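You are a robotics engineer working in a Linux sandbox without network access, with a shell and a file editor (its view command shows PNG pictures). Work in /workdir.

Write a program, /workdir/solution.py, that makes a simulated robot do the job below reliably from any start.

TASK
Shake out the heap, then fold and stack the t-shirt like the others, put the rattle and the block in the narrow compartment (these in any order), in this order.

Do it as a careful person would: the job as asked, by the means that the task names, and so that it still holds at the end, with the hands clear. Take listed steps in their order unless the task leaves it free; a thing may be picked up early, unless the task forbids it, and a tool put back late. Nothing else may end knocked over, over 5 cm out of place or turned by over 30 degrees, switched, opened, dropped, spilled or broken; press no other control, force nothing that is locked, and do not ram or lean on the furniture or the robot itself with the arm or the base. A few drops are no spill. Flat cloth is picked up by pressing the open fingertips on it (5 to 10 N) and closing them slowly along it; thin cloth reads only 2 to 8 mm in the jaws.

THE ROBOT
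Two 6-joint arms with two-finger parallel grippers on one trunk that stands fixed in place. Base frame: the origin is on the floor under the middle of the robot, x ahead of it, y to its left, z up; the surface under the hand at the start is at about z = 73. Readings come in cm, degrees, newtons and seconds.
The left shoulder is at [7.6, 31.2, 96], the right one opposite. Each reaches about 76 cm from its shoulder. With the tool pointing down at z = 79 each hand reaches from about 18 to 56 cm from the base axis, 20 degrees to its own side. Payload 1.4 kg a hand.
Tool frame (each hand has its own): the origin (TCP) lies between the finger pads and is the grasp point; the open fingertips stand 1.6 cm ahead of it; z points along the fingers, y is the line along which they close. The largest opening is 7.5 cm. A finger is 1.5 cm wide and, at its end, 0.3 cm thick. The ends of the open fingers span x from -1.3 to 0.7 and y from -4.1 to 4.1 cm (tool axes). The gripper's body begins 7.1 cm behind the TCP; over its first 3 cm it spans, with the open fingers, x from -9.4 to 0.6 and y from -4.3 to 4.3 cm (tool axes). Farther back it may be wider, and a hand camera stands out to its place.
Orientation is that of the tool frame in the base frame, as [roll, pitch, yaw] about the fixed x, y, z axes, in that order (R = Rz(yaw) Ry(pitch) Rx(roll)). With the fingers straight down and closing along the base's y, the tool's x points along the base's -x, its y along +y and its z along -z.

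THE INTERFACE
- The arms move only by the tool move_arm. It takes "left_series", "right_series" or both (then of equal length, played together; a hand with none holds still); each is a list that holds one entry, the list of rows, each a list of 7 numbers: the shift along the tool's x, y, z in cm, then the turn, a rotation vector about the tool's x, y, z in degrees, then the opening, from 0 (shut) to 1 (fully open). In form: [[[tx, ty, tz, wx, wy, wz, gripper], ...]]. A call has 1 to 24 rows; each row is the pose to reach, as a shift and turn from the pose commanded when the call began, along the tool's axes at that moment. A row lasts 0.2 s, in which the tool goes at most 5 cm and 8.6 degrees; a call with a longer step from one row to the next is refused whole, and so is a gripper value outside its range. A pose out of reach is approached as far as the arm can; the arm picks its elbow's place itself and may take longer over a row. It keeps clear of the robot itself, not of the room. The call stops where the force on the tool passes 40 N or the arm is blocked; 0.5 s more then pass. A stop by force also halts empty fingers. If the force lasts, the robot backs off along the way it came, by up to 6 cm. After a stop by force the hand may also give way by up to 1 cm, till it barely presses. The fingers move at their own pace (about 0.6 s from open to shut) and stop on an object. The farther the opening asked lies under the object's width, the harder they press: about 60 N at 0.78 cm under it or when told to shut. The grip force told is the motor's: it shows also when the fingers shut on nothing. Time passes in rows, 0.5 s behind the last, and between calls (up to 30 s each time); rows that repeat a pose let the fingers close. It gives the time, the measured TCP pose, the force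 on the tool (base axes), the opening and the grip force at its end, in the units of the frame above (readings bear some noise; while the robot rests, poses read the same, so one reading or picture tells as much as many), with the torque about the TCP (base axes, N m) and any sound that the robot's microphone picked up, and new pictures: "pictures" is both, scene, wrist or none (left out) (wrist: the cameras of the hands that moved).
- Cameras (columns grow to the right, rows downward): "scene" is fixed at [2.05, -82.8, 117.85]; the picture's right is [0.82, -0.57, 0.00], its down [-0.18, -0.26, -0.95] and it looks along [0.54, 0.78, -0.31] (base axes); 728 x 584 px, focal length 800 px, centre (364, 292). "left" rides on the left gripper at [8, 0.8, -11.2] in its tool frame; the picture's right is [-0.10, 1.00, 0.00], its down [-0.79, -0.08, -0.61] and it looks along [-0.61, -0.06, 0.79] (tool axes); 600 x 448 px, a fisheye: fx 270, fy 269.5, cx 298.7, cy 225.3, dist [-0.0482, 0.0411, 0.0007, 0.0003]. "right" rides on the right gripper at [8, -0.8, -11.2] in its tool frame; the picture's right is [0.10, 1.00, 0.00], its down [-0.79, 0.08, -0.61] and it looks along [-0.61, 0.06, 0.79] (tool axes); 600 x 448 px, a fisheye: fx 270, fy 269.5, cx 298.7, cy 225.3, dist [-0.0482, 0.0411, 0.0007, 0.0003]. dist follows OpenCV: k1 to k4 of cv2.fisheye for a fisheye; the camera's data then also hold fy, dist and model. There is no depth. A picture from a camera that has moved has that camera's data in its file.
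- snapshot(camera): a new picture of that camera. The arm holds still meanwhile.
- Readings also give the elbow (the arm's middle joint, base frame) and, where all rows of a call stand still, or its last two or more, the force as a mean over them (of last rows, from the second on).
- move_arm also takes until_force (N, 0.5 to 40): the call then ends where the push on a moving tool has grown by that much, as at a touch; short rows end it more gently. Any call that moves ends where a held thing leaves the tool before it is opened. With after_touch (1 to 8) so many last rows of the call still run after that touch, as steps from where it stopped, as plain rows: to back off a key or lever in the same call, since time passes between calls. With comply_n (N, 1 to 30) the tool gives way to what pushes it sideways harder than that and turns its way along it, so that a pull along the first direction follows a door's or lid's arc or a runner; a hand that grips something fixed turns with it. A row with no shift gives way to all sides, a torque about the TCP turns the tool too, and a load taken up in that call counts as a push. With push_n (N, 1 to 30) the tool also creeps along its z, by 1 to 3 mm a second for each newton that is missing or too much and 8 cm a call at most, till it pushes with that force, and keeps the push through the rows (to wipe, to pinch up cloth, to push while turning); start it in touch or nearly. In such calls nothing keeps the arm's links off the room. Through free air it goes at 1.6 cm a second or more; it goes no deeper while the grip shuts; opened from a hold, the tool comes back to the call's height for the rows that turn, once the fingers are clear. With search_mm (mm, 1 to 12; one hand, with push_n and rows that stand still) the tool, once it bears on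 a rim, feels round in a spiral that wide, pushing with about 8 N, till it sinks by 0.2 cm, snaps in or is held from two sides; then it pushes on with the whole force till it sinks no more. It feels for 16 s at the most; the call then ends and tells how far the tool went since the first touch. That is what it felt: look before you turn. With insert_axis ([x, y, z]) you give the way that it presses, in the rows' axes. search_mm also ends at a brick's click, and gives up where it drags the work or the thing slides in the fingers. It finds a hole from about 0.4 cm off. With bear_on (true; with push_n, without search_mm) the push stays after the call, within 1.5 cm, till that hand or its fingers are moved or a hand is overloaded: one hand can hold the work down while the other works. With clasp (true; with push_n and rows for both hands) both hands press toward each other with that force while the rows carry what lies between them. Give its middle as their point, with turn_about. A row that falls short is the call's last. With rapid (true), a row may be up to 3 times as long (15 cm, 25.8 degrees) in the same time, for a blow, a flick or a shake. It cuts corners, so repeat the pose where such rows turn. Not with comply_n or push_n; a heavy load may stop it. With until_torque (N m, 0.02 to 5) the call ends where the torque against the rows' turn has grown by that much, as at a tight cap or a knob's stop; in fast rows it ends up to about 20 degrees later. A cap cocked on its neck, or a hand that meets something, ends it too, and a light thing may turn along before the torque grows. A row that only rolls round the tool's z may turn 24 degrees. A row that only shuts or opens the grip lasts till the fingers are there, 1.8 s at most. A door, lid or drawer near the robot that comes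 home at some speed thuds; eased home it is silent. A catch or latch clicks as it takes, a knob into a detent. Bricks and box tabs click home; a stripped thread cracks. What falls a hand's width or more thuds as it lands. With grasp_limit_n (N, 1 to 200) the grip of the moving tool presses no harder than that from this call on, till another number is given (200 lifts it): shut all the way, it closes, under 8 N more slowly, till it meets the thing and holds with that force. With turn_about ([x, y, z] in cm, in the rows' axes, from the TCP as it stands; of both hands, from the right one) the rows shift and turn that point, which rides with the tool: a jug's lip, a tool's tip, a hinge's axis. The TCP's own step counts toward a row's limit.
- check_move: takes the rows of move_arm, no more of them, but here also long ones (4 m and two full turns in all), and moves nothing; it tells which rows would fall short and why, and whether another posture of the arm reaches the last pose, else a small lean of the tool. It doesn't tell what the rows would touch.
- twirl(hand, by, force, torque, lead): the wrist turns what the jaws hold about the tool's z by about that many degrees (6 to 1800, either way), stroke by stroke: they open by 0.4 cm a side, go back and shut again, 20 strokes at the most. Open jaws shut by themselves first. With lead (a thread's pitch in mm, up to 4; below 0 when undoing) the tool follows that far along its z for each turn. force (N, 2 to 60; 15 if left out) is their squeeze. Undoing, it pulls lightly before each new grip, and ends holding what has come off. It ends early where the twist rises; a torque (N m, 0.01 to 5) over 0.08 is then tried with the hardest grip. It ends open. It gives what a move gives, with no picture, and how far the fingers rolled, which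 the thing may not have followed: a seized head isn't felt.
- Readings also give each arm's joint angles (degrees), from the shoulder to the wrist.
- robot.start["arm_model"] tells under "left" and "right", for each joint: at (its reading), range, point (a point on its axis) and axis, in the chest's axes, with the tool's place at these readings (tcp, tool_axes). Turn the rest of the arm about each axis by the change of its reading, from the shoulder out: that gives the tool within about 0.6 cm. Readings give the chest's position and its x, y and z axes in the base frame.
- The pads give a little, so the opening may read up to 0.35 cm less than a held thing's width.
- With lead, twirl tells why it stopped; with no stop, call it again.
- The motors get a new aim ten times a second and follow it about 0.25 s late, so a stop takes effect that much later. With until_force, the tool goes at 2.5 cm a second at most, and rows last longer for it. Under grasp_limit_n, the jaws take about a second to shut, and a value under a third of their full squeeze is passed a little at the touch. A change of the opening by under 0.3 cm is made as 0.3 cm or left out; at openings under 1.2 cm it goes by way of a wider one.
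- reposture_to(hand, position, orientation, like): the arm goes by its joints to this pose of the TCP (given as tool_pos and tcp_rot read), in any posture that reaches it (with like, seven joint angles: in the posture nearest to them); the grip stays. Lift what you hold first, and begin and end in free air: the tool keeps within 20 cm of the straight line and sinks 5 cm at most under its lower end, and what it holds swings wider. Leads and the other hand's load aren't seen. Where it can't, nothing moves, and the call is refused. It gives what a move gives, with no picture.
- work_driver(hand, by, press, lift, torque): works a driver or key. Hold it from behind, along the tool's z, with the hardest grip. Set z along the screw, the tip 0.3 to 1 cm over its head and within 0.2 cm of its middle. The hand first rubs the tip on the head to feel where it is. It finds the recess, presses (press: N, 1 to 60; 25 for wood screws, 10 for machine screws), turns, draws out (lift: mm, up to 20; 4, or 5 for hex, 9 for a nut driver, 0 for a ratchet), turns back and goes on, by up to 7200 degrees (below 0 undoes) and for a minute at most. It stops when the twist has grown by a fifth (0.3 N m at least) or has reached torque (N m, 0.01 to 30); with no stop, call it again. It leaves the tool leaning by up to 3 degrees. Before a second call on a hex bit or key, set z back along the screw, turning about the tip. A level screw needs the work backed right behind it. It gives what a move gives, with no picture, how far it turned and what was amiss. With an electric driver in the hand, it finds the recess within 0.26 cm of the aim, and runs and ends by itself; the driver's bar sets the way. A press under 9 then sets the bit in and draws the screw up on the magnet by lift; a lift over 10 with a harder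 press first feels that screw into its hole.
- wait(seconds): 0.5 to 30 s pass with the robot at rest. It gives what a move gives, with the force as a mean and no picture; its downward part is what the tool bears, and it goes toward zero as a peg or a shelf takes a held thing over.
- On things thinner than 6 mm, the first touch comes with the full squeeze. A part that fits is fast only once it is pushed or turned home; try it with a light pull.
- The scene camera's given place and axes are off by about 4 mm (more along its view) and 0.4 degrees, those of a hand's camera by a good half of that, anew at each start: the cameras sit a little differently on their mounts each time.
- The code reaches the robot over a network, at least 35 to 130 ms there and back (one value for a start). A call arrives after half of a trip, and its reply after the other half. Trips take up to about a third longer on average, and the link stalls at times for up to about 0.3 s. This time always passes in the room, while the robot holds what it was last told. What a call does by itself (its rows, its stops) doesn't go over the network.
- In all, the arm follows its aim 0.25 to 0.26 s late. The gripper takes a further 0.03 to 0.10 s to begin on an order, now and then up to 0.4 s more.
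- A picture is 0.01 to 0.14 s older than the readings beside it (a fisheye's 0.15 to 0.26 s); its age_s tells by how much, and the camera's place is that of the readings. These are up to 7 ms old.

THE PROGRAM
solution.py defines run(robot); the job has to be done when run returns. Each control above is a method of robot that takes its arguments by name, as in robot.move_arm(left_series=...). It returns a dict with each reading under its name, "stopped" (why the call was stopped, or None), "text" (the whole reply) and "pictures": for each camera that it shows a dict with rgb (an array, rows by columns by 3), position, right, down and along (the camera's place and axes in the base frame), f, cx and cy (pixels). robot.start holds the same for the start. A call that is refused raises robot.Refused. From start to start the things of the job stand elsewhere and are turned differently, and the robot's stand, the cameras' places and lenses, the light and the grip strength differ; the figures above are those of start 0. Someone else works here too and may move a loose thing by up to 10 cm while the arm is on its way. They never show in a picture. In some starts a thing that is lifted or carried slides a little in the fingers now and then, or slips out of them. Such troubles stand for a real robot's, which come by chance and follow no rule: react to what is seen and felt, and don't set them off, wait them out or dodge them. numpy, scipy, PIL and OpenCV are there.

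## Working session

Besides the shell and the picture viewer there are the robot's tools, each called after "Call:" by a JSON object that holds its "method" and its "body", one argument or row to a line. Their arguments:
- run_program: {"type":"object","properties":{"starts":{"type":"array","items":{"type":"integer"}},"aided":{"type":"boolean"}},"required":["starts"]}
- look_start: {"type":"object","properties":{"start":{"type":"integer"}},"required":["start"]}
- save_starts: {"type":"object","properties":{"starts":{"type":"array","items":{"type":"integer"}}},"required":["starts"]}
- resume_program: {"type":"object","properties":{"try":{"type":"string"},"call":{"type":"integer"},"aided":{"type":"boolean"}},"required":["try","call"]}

Start 0 reads:
clock: 0.0
left_tool_pos: [25.56, 47.42, 100.14]
left_tcp_rot: [178.6, -0.2, -179.7]
left_force: [0.3, 0.5, -0.1]
left_wrist_torque: [0.01, 0.03, 0.01]
left_grip_width: 7.5
left_grip_force: 0.0
left_joint angles: [-35.3, 4.8, 0.0, 94.8, 79.7, 91.3, -35.1]
left_elbow: [9.41, 32.41, 122.3]
right_tool_pos: [24.89, -11.35, 102.57]
right_tcp_rot: [179.3, 0.2, 179.9]
right_force: [-0.7, -0.6, 0.9]
right_wrist_torque: [0.03, 0.0, -0.04]
right_grip_width: 7.5
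right_grip_force: 0.1
right_joint angles: [38.4, 6.0, 0.0, 87.8, 85.6, 89.6, 38.5]
right_elbow: [9.71, -27.1, 122.3]
chest position: [-0.01, 0.0, 96.02]
chest axes: [[1.0, 0.0, 0.0], [0.0, 1.0, 0.0], [0.0, 0.0, 1.0]]
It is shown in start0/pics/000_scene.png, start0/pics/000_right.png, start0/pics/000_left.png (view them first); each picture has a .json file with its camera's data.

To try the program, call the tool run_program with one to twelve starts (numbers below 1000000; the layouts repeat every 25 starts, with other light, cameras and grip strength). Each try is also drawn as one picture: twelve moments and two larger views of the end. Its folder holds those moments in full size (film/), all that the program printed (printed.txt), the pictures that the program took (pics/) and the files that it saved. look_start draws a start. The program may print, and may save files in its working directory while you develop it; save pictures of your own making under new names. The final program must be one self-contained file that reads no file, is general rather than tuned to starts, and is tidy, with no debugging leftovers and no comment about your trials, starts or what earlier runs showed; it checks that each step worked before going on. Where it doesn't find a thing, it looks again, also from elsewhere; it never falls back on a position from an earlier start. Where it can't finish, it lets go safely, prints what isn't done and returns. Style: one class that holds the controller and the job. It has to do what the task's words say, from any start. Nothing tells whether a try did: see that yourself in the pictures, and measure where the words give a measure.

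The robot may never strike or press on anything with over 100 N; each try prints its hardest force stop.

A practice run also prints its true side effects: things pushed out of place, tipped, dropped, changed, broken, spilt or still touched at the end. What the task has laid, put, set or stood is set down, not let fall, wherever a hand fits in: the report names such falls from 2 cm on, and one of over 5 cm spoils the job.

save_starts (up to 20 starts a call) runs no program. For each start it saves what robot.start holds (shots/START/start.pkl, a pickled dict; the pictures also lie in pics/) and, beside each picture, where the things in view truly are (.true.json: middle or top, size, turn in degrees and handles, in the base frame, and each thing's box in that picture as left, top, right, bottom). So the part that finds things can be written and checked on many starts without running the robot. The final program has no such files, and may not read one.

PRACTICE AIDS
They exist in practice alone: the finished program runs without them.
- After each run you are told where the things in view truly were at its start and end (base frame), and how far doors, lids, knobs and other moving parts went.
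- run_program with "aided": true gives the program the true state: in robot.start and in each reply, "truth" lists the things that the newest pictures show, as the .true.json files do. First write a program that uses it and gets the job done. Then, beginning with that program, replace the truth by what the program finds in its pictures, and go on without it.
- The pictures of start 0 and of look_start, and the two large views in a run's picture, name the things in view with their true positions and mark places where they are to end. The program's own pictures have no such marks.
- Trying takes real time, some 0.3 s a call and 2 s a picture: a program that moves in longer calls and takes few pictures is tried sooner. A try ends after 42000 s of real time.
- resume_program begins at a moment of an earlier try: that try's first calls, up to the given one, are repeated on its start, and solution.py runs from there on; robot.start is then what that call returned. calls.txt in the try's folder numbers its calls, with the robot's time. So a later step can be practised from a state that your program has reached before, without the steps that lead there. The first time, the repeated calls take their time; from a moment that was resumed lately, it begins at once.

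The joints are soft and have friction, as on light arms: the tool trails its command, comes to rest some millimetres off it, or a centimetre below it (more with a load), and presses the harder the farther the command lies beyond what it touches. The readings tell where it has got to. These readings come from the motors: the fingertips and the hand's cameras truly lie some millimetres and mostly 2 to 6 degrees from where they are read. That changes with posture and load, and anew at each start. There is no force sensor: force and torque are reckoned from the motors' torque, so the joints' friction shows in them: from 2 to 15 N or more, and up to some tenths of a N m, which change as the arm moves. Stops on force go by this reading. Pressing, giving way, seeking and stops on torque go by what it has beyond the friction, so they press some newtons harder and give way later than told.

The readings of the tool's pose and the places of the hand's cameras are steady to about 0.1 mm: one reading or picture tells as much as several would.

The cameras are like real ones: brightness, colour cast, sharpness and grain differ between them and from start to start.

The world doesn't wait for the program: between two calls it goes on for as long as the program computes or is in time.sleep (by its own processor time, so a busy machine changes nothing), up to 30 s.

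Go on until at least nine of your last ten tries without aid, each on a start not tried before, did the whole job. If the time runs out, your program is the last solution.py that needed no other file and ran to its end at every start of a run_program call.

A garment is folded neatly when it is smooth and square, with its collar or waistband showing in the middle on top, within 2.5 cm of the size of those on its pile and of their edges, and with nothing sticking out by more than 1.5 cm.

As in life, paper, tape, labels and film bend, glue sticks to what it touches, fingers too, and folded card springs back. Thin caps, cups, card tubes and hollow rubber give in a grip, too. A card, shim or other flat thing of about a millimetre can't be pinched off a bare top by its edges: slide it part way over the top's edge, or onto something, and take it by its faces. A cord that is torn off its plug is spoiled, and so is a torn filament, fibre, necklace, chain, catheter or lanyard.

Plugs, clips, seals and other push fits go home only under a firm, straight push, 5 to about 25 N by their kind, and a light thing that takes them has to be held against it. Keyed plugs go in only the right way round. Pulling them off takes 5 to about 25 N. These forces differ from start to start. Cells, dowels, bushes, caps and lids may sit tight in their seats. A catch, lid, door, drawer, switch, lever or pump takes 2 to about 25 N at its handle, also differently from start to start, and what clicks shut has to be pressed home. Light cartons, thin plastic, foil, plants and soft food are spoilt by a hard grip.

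```bash
cd /workdir && ls -laR . | head -50 && cat start0/pics/*.json; nproc; free -g; python3 --version
```

```text
.:
total 16
drwxr-xr-x  4 agent agent 4096 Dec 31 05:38 .
drwxr-xr-x 22 root  root  4096 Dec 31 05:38 ..
drwxr-xr-x  2 agent agent 4096 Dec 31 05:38 pics
drwxr-xr-x  3 agent agent 4096 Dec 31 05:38 start0

./pics:
total 8
drwxr-xr-x 2 agent agent 4096 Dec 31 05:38 .
drwxr-xr-x 4 agent agent 4096 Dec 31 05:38 ..

./start0:
total 12
drwxr-xr-x 3 agent agent 4096 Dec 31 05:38 .
drwxr-xr-x 4 agent agent 4096 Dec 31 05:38 ..
drwxr-xr-x 2 agent agent 4096 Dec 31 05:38 pics

./start0/pics:
total 1216
drwxr-xr-x 2 agent agent   4096 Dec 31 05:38 .
drwxr-xr-x 3 agent agent   4096 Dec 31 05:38 ..
-rw-r--r-- 1 agent agent    272 Jan  1  1970 000_left.json
-rw-r--r-- 1 agent agent 385280 Jan  1  1970 000_left.png
-rw-r--r-- 1 agent agent    272 Jan  1  1970 000_right.json
-rw-r--r-- 1 agent agent 367954 Jan  1  1970 000_right.png
-rw-r--r-- 1 agent agent    193 Jan  1  1970 000_scene.json
-rw-r--r-- 1 agent agent 466703 Jan  1  1970 000_scene.png
{"position": [17.79, 47.94, 111.46], "right": [0.0934, 0.9953, 0.0253], "down": [0.7884, -0.0894, 0.6086], "along": [0.6081, -0.0369, -0.793], "f": 270.0, "cx": 298.7, "cy": 225.3, "fy": 269.5, "dist": [-0.0482, 0.0411, 0.0007, 0.0003], "model": "fisheye", "age_s": 0.158}{"position": [16.98, -12.18, 113.71], "right": [-0.0953, 0.9953, 0.0123], "down": [0.7843, 0.0674, 0.6167], "along": [0.6131, 0.0684, -0.7871], "f": 270.0, "cx": 298.7, "cy": 225.3, "fy": 269.5, "dist": [-0.0482, 0.0411, 0.0007, 0.0003], "model": "fisheye", "age_s": 0.18}{"position": [2.05, -82.8, 117.85], "right": [0.8227, -0.5684, 0.0], "down": [-0.1776, -0.2571, -0.9499], "along": [0.54, 0.7815, -0.3125], "f": 800.1, "cx": 364.0, "cy": 292.0, "age_s": 0.095}2
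               total        used        free      shared  buff/cache   available
Mem:               3           0           3           0           0           3
Swap:              0           0           0
Python 3.13.15
```

View /workdir/start0/pics/000_scene.png

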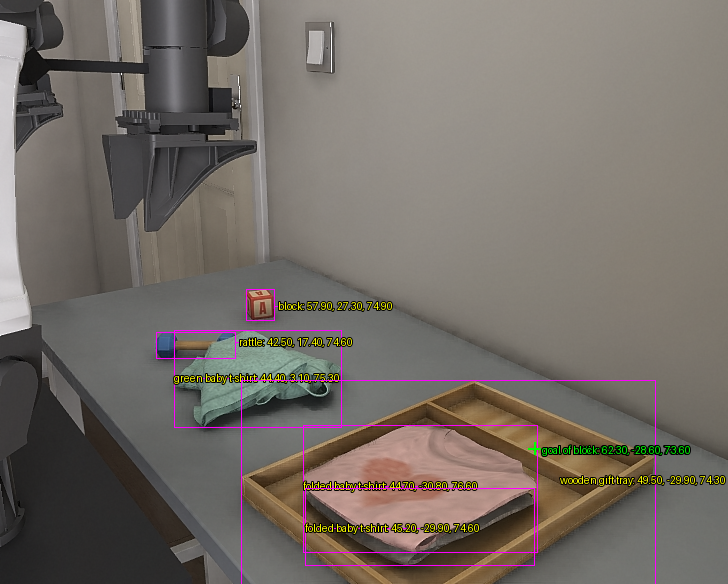

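View /workdir/start0/pics/000_right.png

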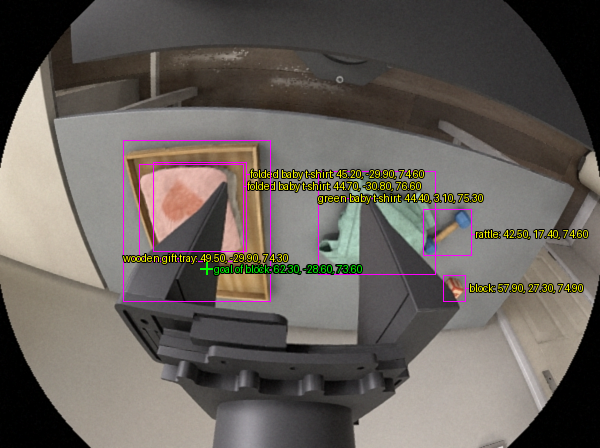

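View /workdir/start0/pics/000_left.png

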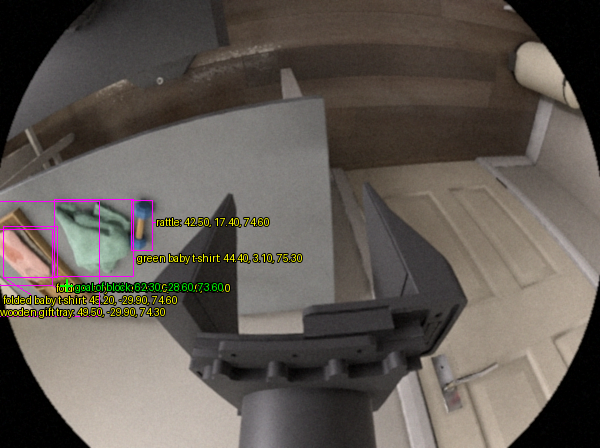

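Call:
{"method": "save_starts", "body": {
  "starts": [0,1,2,3,4,5,6,7,8,9,10,11]
}}

```text
shots/0: start.pkl, pics/000_scene.true.json, pics/000_right.true.json, pics/000_left.true.json
shots/1: start.pkl, pics/000_scene.true.json, pics/000_right.true.json, pics/000_left.true.json
shots/2: start.pkl, pics/000_scene.true.json, pics/000_right.true.json, pics/000_left.true.json
shots/3: start.pkl, pics/000_scene.true.json, pics/000_right.true.json, pics/000_left.true.json
shots/4: start.pkl, pics/000_scene.true.json, pics/000_right.true.json, pics/000_left.true.json
shots/5: start.pkl, pics/000_scene.true.json, pics/000_right.true.json, pics/000_left.true.json
shots/6: start.pkl, pics/000_scene.true.json, pics/000_right.true.json, pics/000_left.true.json
shots/7: start.pkl, pics/000_scene.true.json, pics/000_right.true.json, pics/000_left.true.json
shots/8: start.pkl, pics/000_scene.true.json, pics/000_right.true.json, pics/000_left.true.json
shots/9: start.pkl, pics/000_scene.true.json, pics/000_right.true.json, pics/000_left.true.json
shots/10: start.pkl, pics/000_scene.true.json, pics/000_right.true.json, pics/000_left.true.json
shots/11: start.pkl, pics/000_scene.true.json, pics/000_right.true.json, pics/000_left.true.json
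```

```bash
cd /workdir && ls -R shots/0 && cat shots/0/pics/000_scene.true.json && echo && python3 -c "
import pickle
d=pickle.load(open('shots/0/start.pkl','rb'))
for k,v in d.items():
    if k=='pictures':
        for c,p in v.items():
            print(c,{kk:(vv if kk!='rgb' else vv.shape) for kk,vv in p.items()})
    else: print(k,repr(v))
"; pip list 2>/dev/null; which gcc g++ cc clang
```

```text
shots/0:
pics
start.pkl

shots/0/pics:
000_left.json
000_left.png
000_left.true.json
000_right.json
000_right.png
000_right.true.json
000_scene.json
000_scene.png
000_scene.true.json
{"time_s": 0.0, "things": [{"name": "green baby t-shirt", "centre": [44.4, 3.1, 75.3], "corners": [[33.9, -3.5, 74.4], [49.0, -7.3, 75.3], [54.8, 1.3, 73.3], [41.5, 14.9, 73.5]], "top_z": 79.0, "own_corners": [[35.4, 2.1, 73.2], [41.7, -4.5, 74.5], [49.0, -6.2, 74.1], [41.9, 13.6, 73.1]], "lies_open": 0.24, "neck": [54.7, -1.3, 74.5], "box": [174, 330, 341, 427]}, {"name": "rattle", "centre": [42.5, 17.4, 74.6], "size": [11.4, 3.8, 3.3], "yaw": -37.0, "tilt": 0, "foot_top_z": [73.0, 76.3], "box": [156, 332, 235, 358]}, {"name": "narrow compartment", "top": [62.3, -28.6, 73.6], "size": [23.4, 7.7], "yaw": -84.0}, {"name": "block", "centre": [57.9, 27.3, 74.9], "size": [3.8, 3.8, 3.8], "yaw": 166.0, "tilt": 0, "foot_top_z": [73.0, 76.8], "box": [246, 289, 274, 320]}, {"name": "folded baby t-shirt", "centre": [44.7, -30.8, 76.6], "size": [18.0, 19.9, 2.0], "yaw": -83.0, "tilt": 0, "foot_top_z": [75.6, 77.7], "box": [303, 425, 537, 552]}, {"name": "folded baby t-shirt", "centre": [45.2, -29.9, 74.6], "size": [18.0, 19.9, 2.0], "yaw": -86.0, "tilt": 0, "foot_top_z": [73.3, 75.8], "box": [305, 488, 534, 565]}, {"name": "wooden gift tray", "centre": [49.5, -29.9, 74.3], "size": [25.0, 34.5, 2.6],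 "yaw": -84.0, "tilt": 0, "foot_top_z": [73.0, 75.6], "box": [241, 380, 655, 584]}]}
stopped None
text 'clock: 0.0\nleft_tool_pos: [25.56, 47.42, 100.14]\nleft_tcp_rot: [178.6, -0.2, -179.7]\nleft_force: [0.3, 0.5, -0.1]\nleft_wrist_torque: [0.01, 0.03, 0.01]\nleft_grip_width: 7.5\nleft_grip_force: 0.0\nleft_joint angles: [-35.3, 4.8, 0.0, 94.8, 79.7, 91.3, -35.1]\nleft_elbow: [9.41, 32.41, 122.3]\nright_tool_pos: [24.89, -11.35, 102.57]\nright_tcp_rot: [179.3, 0.2, 179.9]\nright_force: [-0.7, -0.6, 0.9]\nright_wrist_torque: [0.03, 0.0, -0.04]\nright_grip_width: 7.5\nright_grip_force: 0.1\nright_joint angles: [38.4, 6.0, 0.0, 87.8, 85.6, 89.6, 38.5]\nright_elbow: [9.71, -27.1, 122.3]\nchest position: [-0.01, 0.0, 96.02]\nchest axes: [[1.0, 0.0, 0.0], [0.0, 1.0, 0.0], [0.0, 0.0, 1.0]]'
clock 0.0
left_tool_pos [25.56, 47.42, 100.14]
left_tcp_rot [178.6, -0.2, -179.7]
left_force [0.3, 0.5, -0.1]
left_wrist_torque [0.01, 0.03, 0.01]
left_grip_width 7.5
left_grip_force 0.0
left_joint angles [-35.3, 4.8, 0.0, 94.8, 79.7, 91.3, -35.1]
left_elbow [9.41, 32.41, 122.3]
right_tool_pos [24.89, -11.35, 102.57]
right_tcp_rot [179.3, 0.2, 179.9]
right_force [-0.7, -0.6, 0.9]
right_wrist_torque [0.03, 0.0, -0.04]
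right_grip_width 7.5
right_grip_force 0.1
right_joint angles [38.4, 6.0, 0.0, 87.8, 85.6, 89.6, 38.5]
right_elbow [9.71, -27.1, 122.3]
chest position [-0.01, 0.0, 96.02]
chest axes [[1.0, 0.0, 0.0], [0.0, 1.0, 0.0], [0.0, 0.0, 1.0]]
scene {'position': array([  2.05, -82.8 , 117.85]), 'right': array([ 0.8227, -0.5684,  0.    ]), 'down': array([-0.1776, -0.2571, -0.9499]), 'along': array([ 0.54  ,  0.7815, -0.3125]), 'f': 800.1, 'cx': 364.0, 'cy': 292.0, 'age_s': 0.095, 'rgb': (584, 728, 3)}
right {'position': array([ 16.98, -12.18, 113.71]), 'right': array([-0.0953,  0.9953,  0.0123]), 'down': array([0.7843, 0.0674, 0.6167]), 'along': array([ 0.6131,  0.0684, -0.7871]), 'f': 270.0, 'cx': 298.7, 'cy': 225.3, 'fy': 269.5, 'dist': array([-0.0482,  0.0411,  0.0007,  0.0003]), 'model': 'fisheye', 'age_s': 0.18, 'rgb': (448, 600, 3)}
left {'position': array([ 17.79,  47.94, 111.46]), 'right': array([0.0934, 0.9953, 0.0253]), 'down': array([ 0.7884, -0.0894,  0.6086]), 'along': array([ 0.6081, -0.0369, -0.793 ]), 'f': 270.0, 'cx': 298.7, 'cy': 225.3, 'fy': 269.5, 'dist': array([-0.0482,  0.0411,  0.0007,  0.0003]), 'model': 'fisheye', 'age_s': 0.158, 'rgb': (448, 600, 3)}
arm_model {'left': {'at': [-35.34, 4.78, 0.0, 94.82, 79.74, 91.25, -35.07], 'range': [[-148.0, 173.0], [-88.0, 118.0], [0.0, 0.0], [2.0, 175.0], [-88.0, 88.0], [2.0, 178.0], [-118.0, 118.0]], 'point': [[6.0, 30.0, -4.09], [7.63, 31.15, 0.0], [7.63, 31.15, 0.0], [9.43, 32.43, 26.31], [29.95, 46.98, 28.14], [33.24, 49.31, 20.79], [30.01, 47.11, 17.21]], 'axis': [[0.0, 0.0, -1.0], [-0.5784, 0.8158, 0.0], [0.0, 0.0, 0.0], [-0.5784, 0.8158, 0.0], [-0.5784, 0.8158, 0.0], [0.8157, 0.5783, 0.0116], [0.0031, -0.0246, 0.9997]], 'slides': [False, False, False, False, False, False, False], 'tcp': [25.57, 47.42, 4.13], 'tool_axes':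 [[-1.0, -0.0047, 0.003], [-0.0047, 0.9997, 0.0246], [-0.0031, 0.0246, -0.9997]]}, 'right': {'at': [38.42, 5.96, 0.0, 87.85, 85.61, 89.59, 38.52], 'range': [[-148.0, 173.0], [-88.0, 118.0], [0.0, 0.0], [2.0, 175.0], [-88.0, 88.0], [2.0, 178.0], [-118.0, 118.0]], 'point': [[6.0, -30.0, -4.09], [7.57, -28.76, 0.0], [7.57, -28.76, 0.0], [9.71, -27.05, 26.26], [29.18, -11.61, 30.62], [32.33, -9.11, 23.26], [29.25, -11.53, 19.69]], 'axis': [[0.0, 0.0, 1.0], [-0.6214, 0.7835, 0.0], [0.0, 0.0, 0.0], [-0.6214, 0.7835, 0.0], [-0.6214, 0.7835, 0.0], [-0.7834, -0.6214, -0.0101], [0.0035, 0.0119, -0.9999]], 'slides': [False, False, False, False, False, False, False], 'tcp': [24.9, -11.36, 6.57], 'tool_axes': [[-1.0, 0.0018, -0.0035], [0.0017, 0.9999, 0.0119], [0.0035, 0.0119, -0.9999]]}}which: no gcc in (/usr/local/sbin:/usr/local/bin:/usr/sbin:/usr/bin:/sbin:/bin)
which: no g++ in (/usr/local/sbin:/usr/local/bin:/usr/sbin:/usr/bin:/sbin:/bin)
which: no cc in (/usr/local/sbin:/usr/local/bin:/usr/sbin:/usr/bin:/sbin:/bin)
which: no clang in (/usr/local/sbin:/usr/local/bin:/usr/sbin:/usr/bin:/sbin:/bin)
```

```bash
cd /workdir && python3 -c "
import pickle,numpy as np,cv2
ims=[]
for s in range(12):
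    d=pickle.load(open(f'shots/{s}/start.pkl','rb'))
    im=d['pictures']['scene']['rgb'][:,:,::-1].copy()
    cv2.putText(im,str(s),(10,40),0,1.2,(0,0,255),2)
    ims.append(im)
for k in range(2):
    m=np.vstack([np.hstack(ims[6*k+3*r:6*k+3*r+3]) for r in range(2)])
    cv2.imwrite(f'/tmp/m{k}.png',m)
"
```

```text
(no output)
```

View /tmp/m0.png

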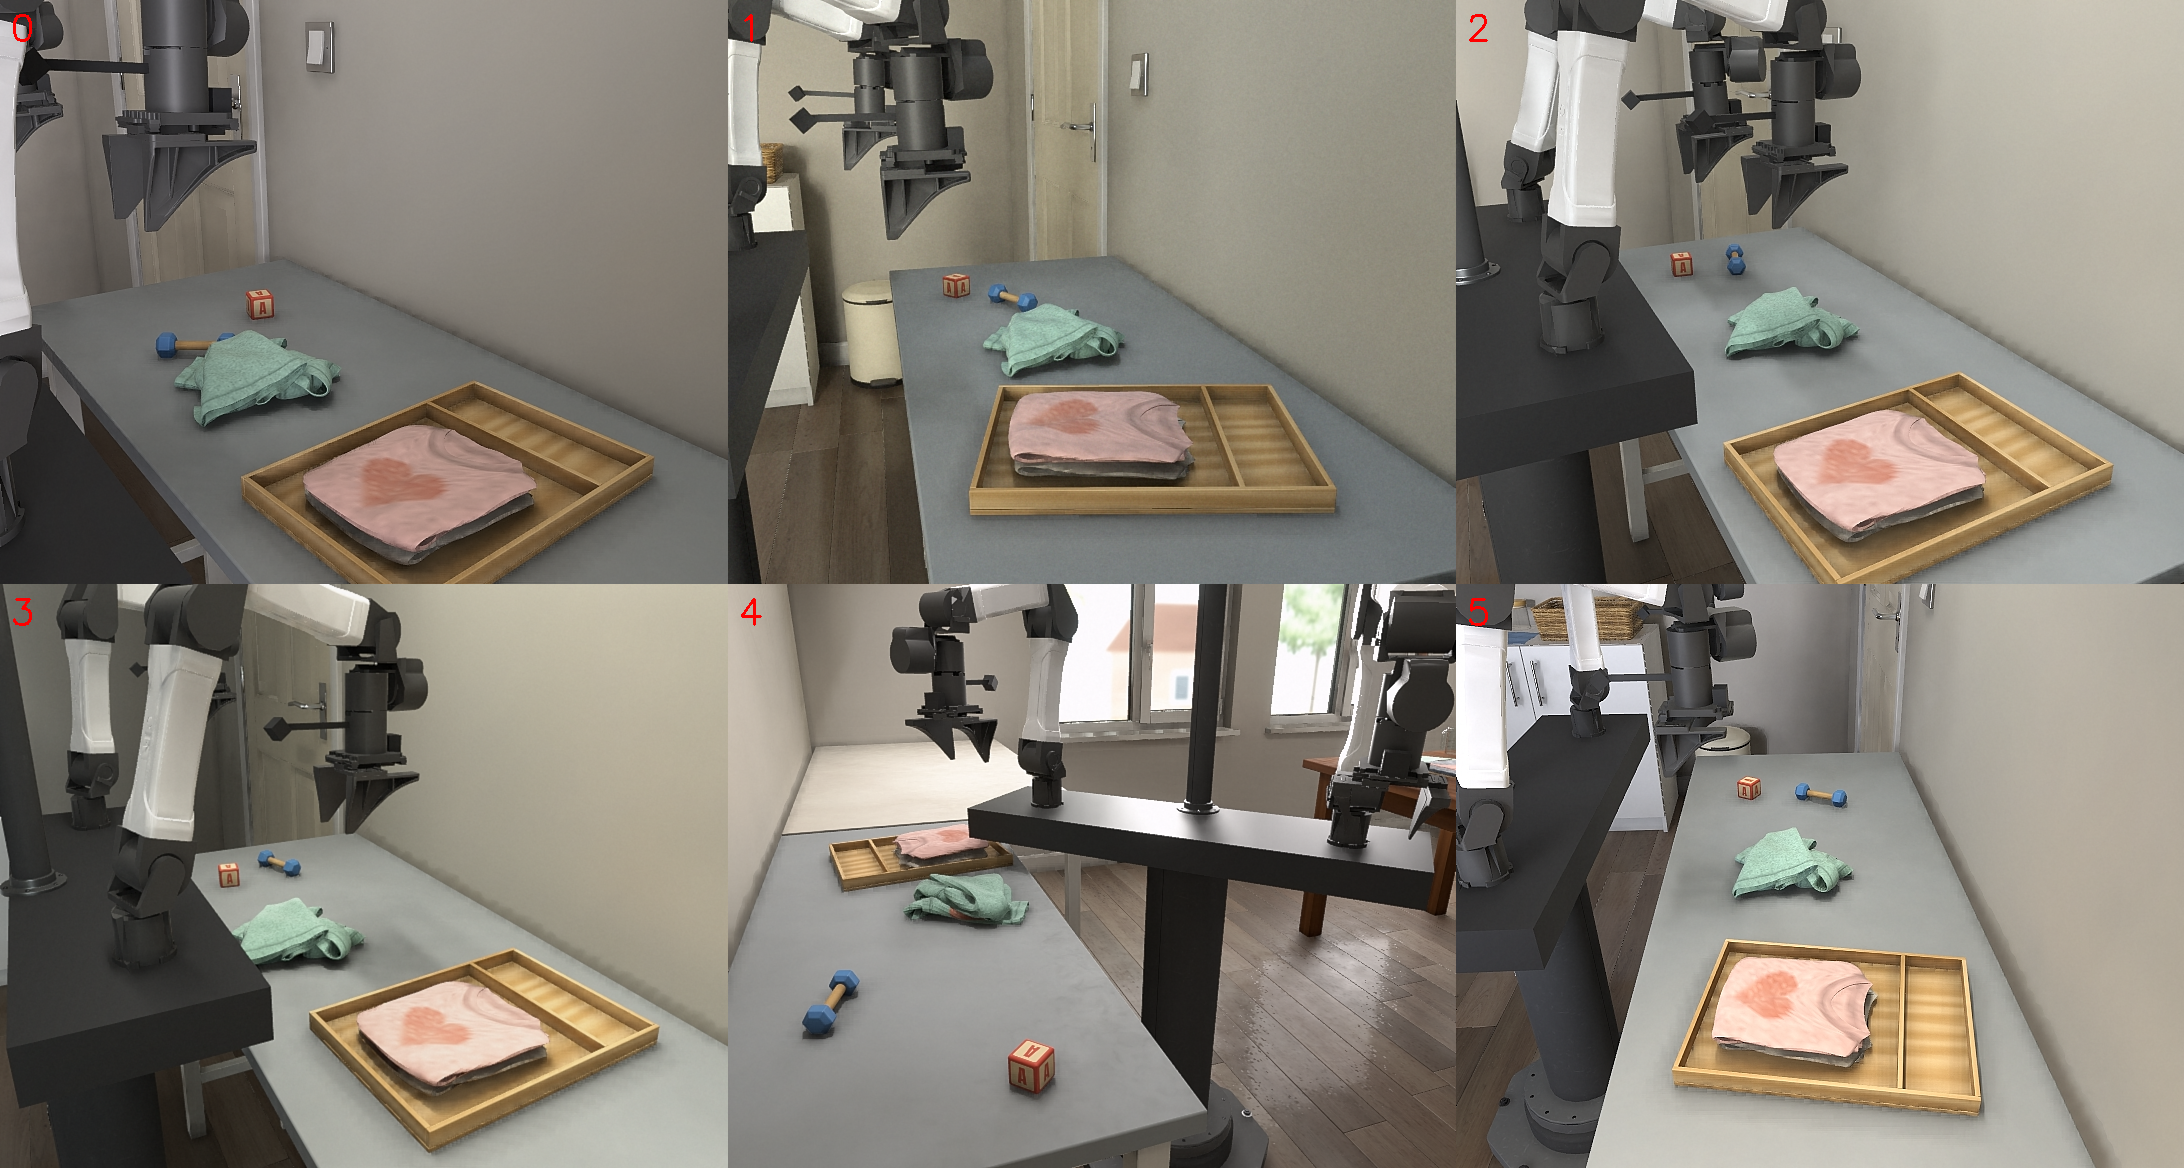

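View /tmp/m1.png

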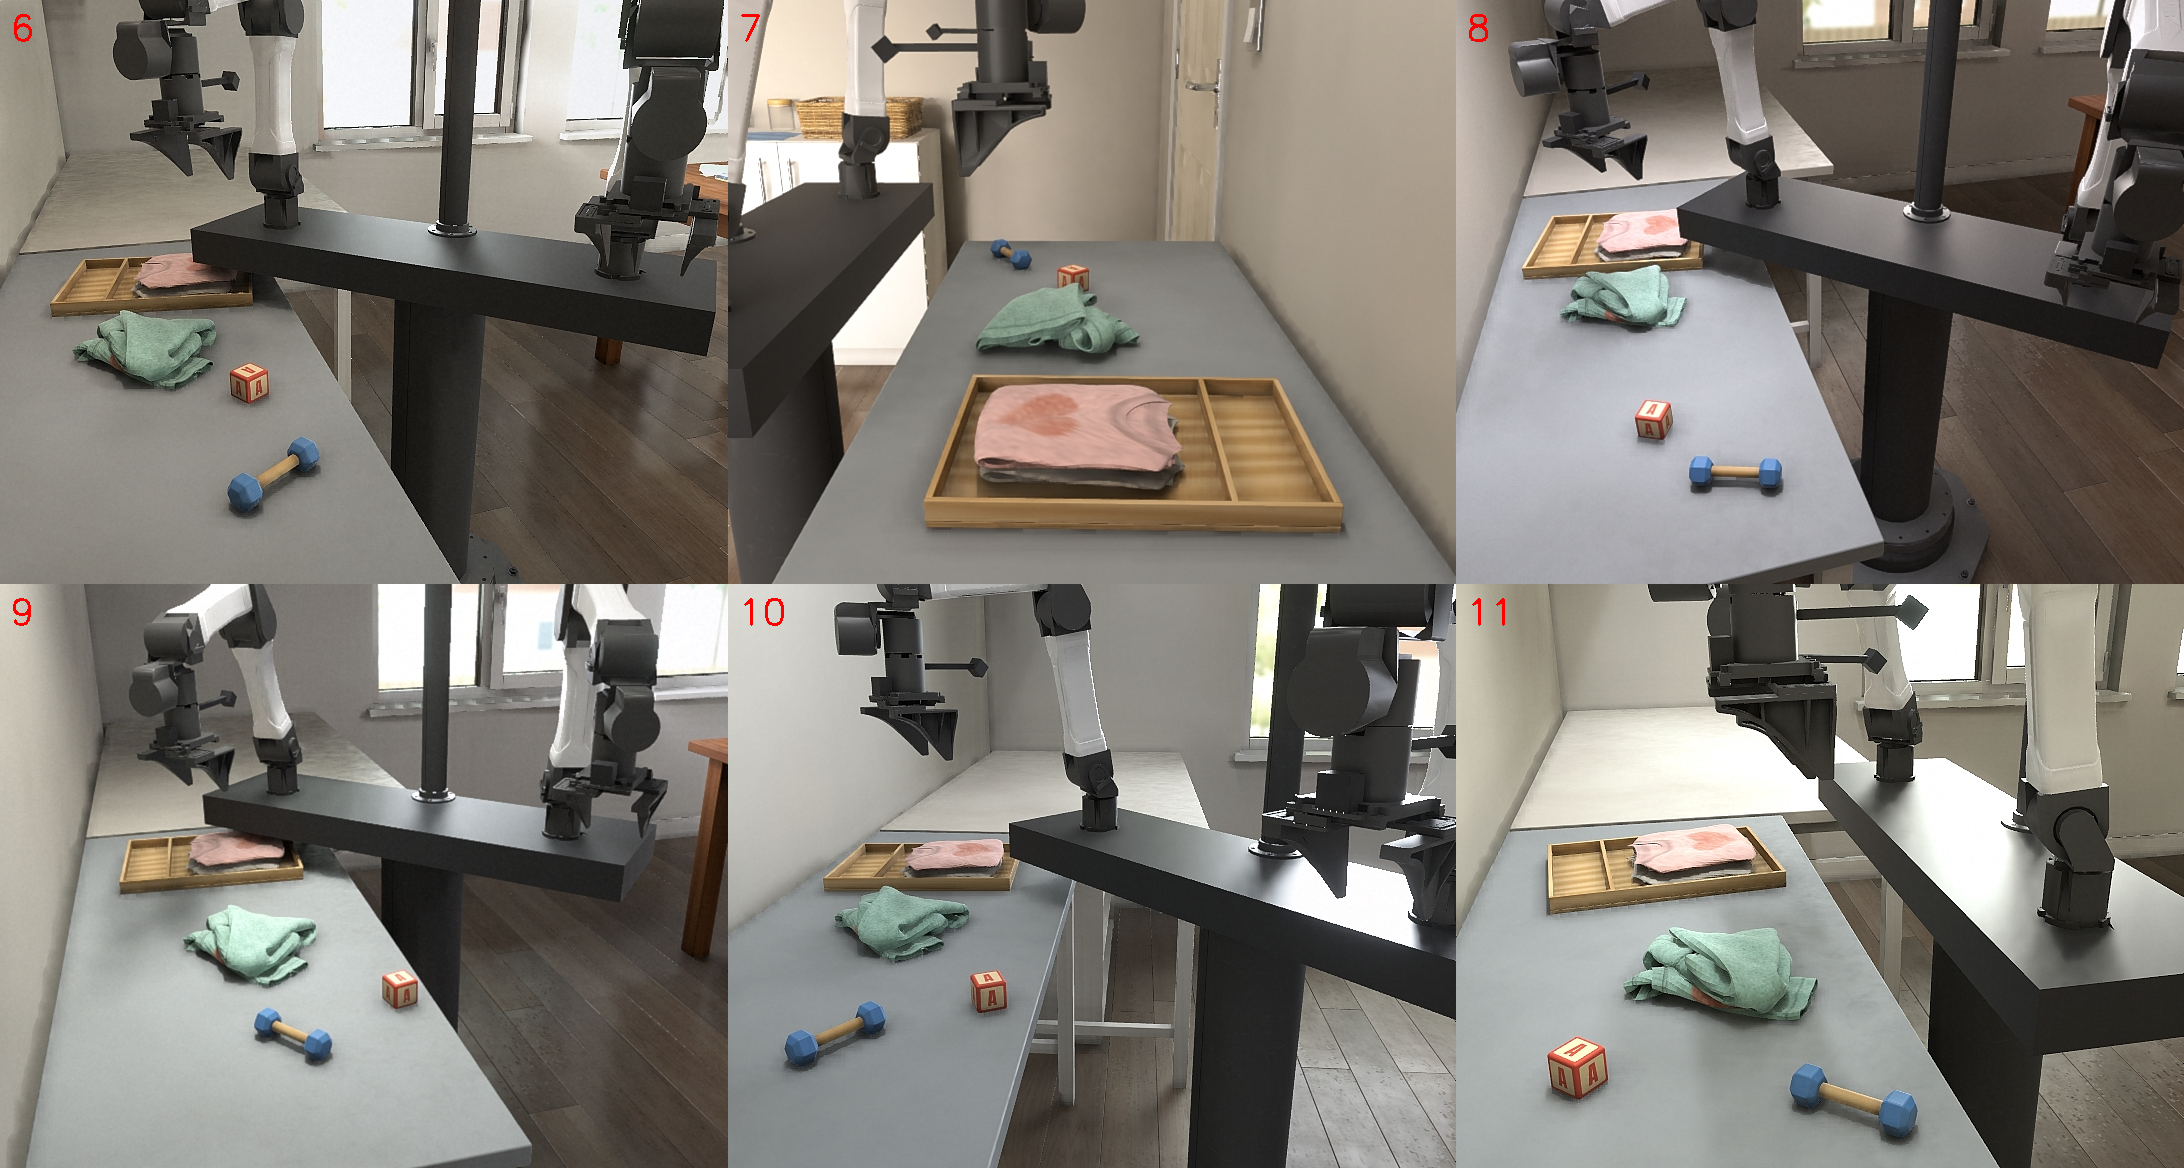

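Call:
{"method": "save_starts", "body": {
  "starts": [12,13,14,15,16,17,18,19,20,21,22,23,24,25,26,27]
}}

```text
shots/12: start.pkl, pics/000_scene.true.json, pics/000_right.true.json, pics/000_left.true.json
shots/13: start.pkl, pics/000_scene.true.json, pics/000_right.true.json, pics/000_left.true.json
shots/14: start.pkl, pics/000_scene.true.json, pics/000_right.true.json, pics/000_left.true.json
shots/15: start.pkl, pics/000_scene.true.json, pics/000_right.true.json, pics/000_left.true.json
shots/16: start.pkl, pics/000_scene.true.json, pics/000_right.true.json, pics/000_left.true.json
shots/17: start.pkl, pics/000_scene.true.json, pics/000_right.true.json, pics/000_left.true.json
shots/18: start.pkl, pics/000_scene.true.json, pics/000_right.true.json, pics/000_left.true.json
shots/19: start.pkl, pics/000_scene.true.json, pics/000_right.true.json, pics/000_left.true.json
shots/20: start.pkl, pics/000_scene.true.json, pics/000_right.true.json, pics/000_left.true.json
shots/21: start.pkl, pics/000_scene.true.json, pics/000_right.true.json, pics/000_left.true.json
shots/22: start.pkl, pics/000_scene.true.json, pics/000_right.true.json, pics/000_left.true.json
shots/23: start.pkl, pics/000_scene.true.json, pics/000_right.true.json, pics/000_left.true.json
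shots/24: start.pkl, pics/000_scene.true.json, pics/000_right.true.json, pics/000_left.true.json
shots/25: start.pkl, pics/000_scene.true.json, pics/000_right.true.json, pics/000_left.true.json
shots/26: start.pkl, pics/000_scene.true.json, pics/000_right.true.json, pics/000_left.true.json
shots/27: start.pkl, pics/000_scene.true.json, pics/000_right.true.json, pics/000_left.true.json
```

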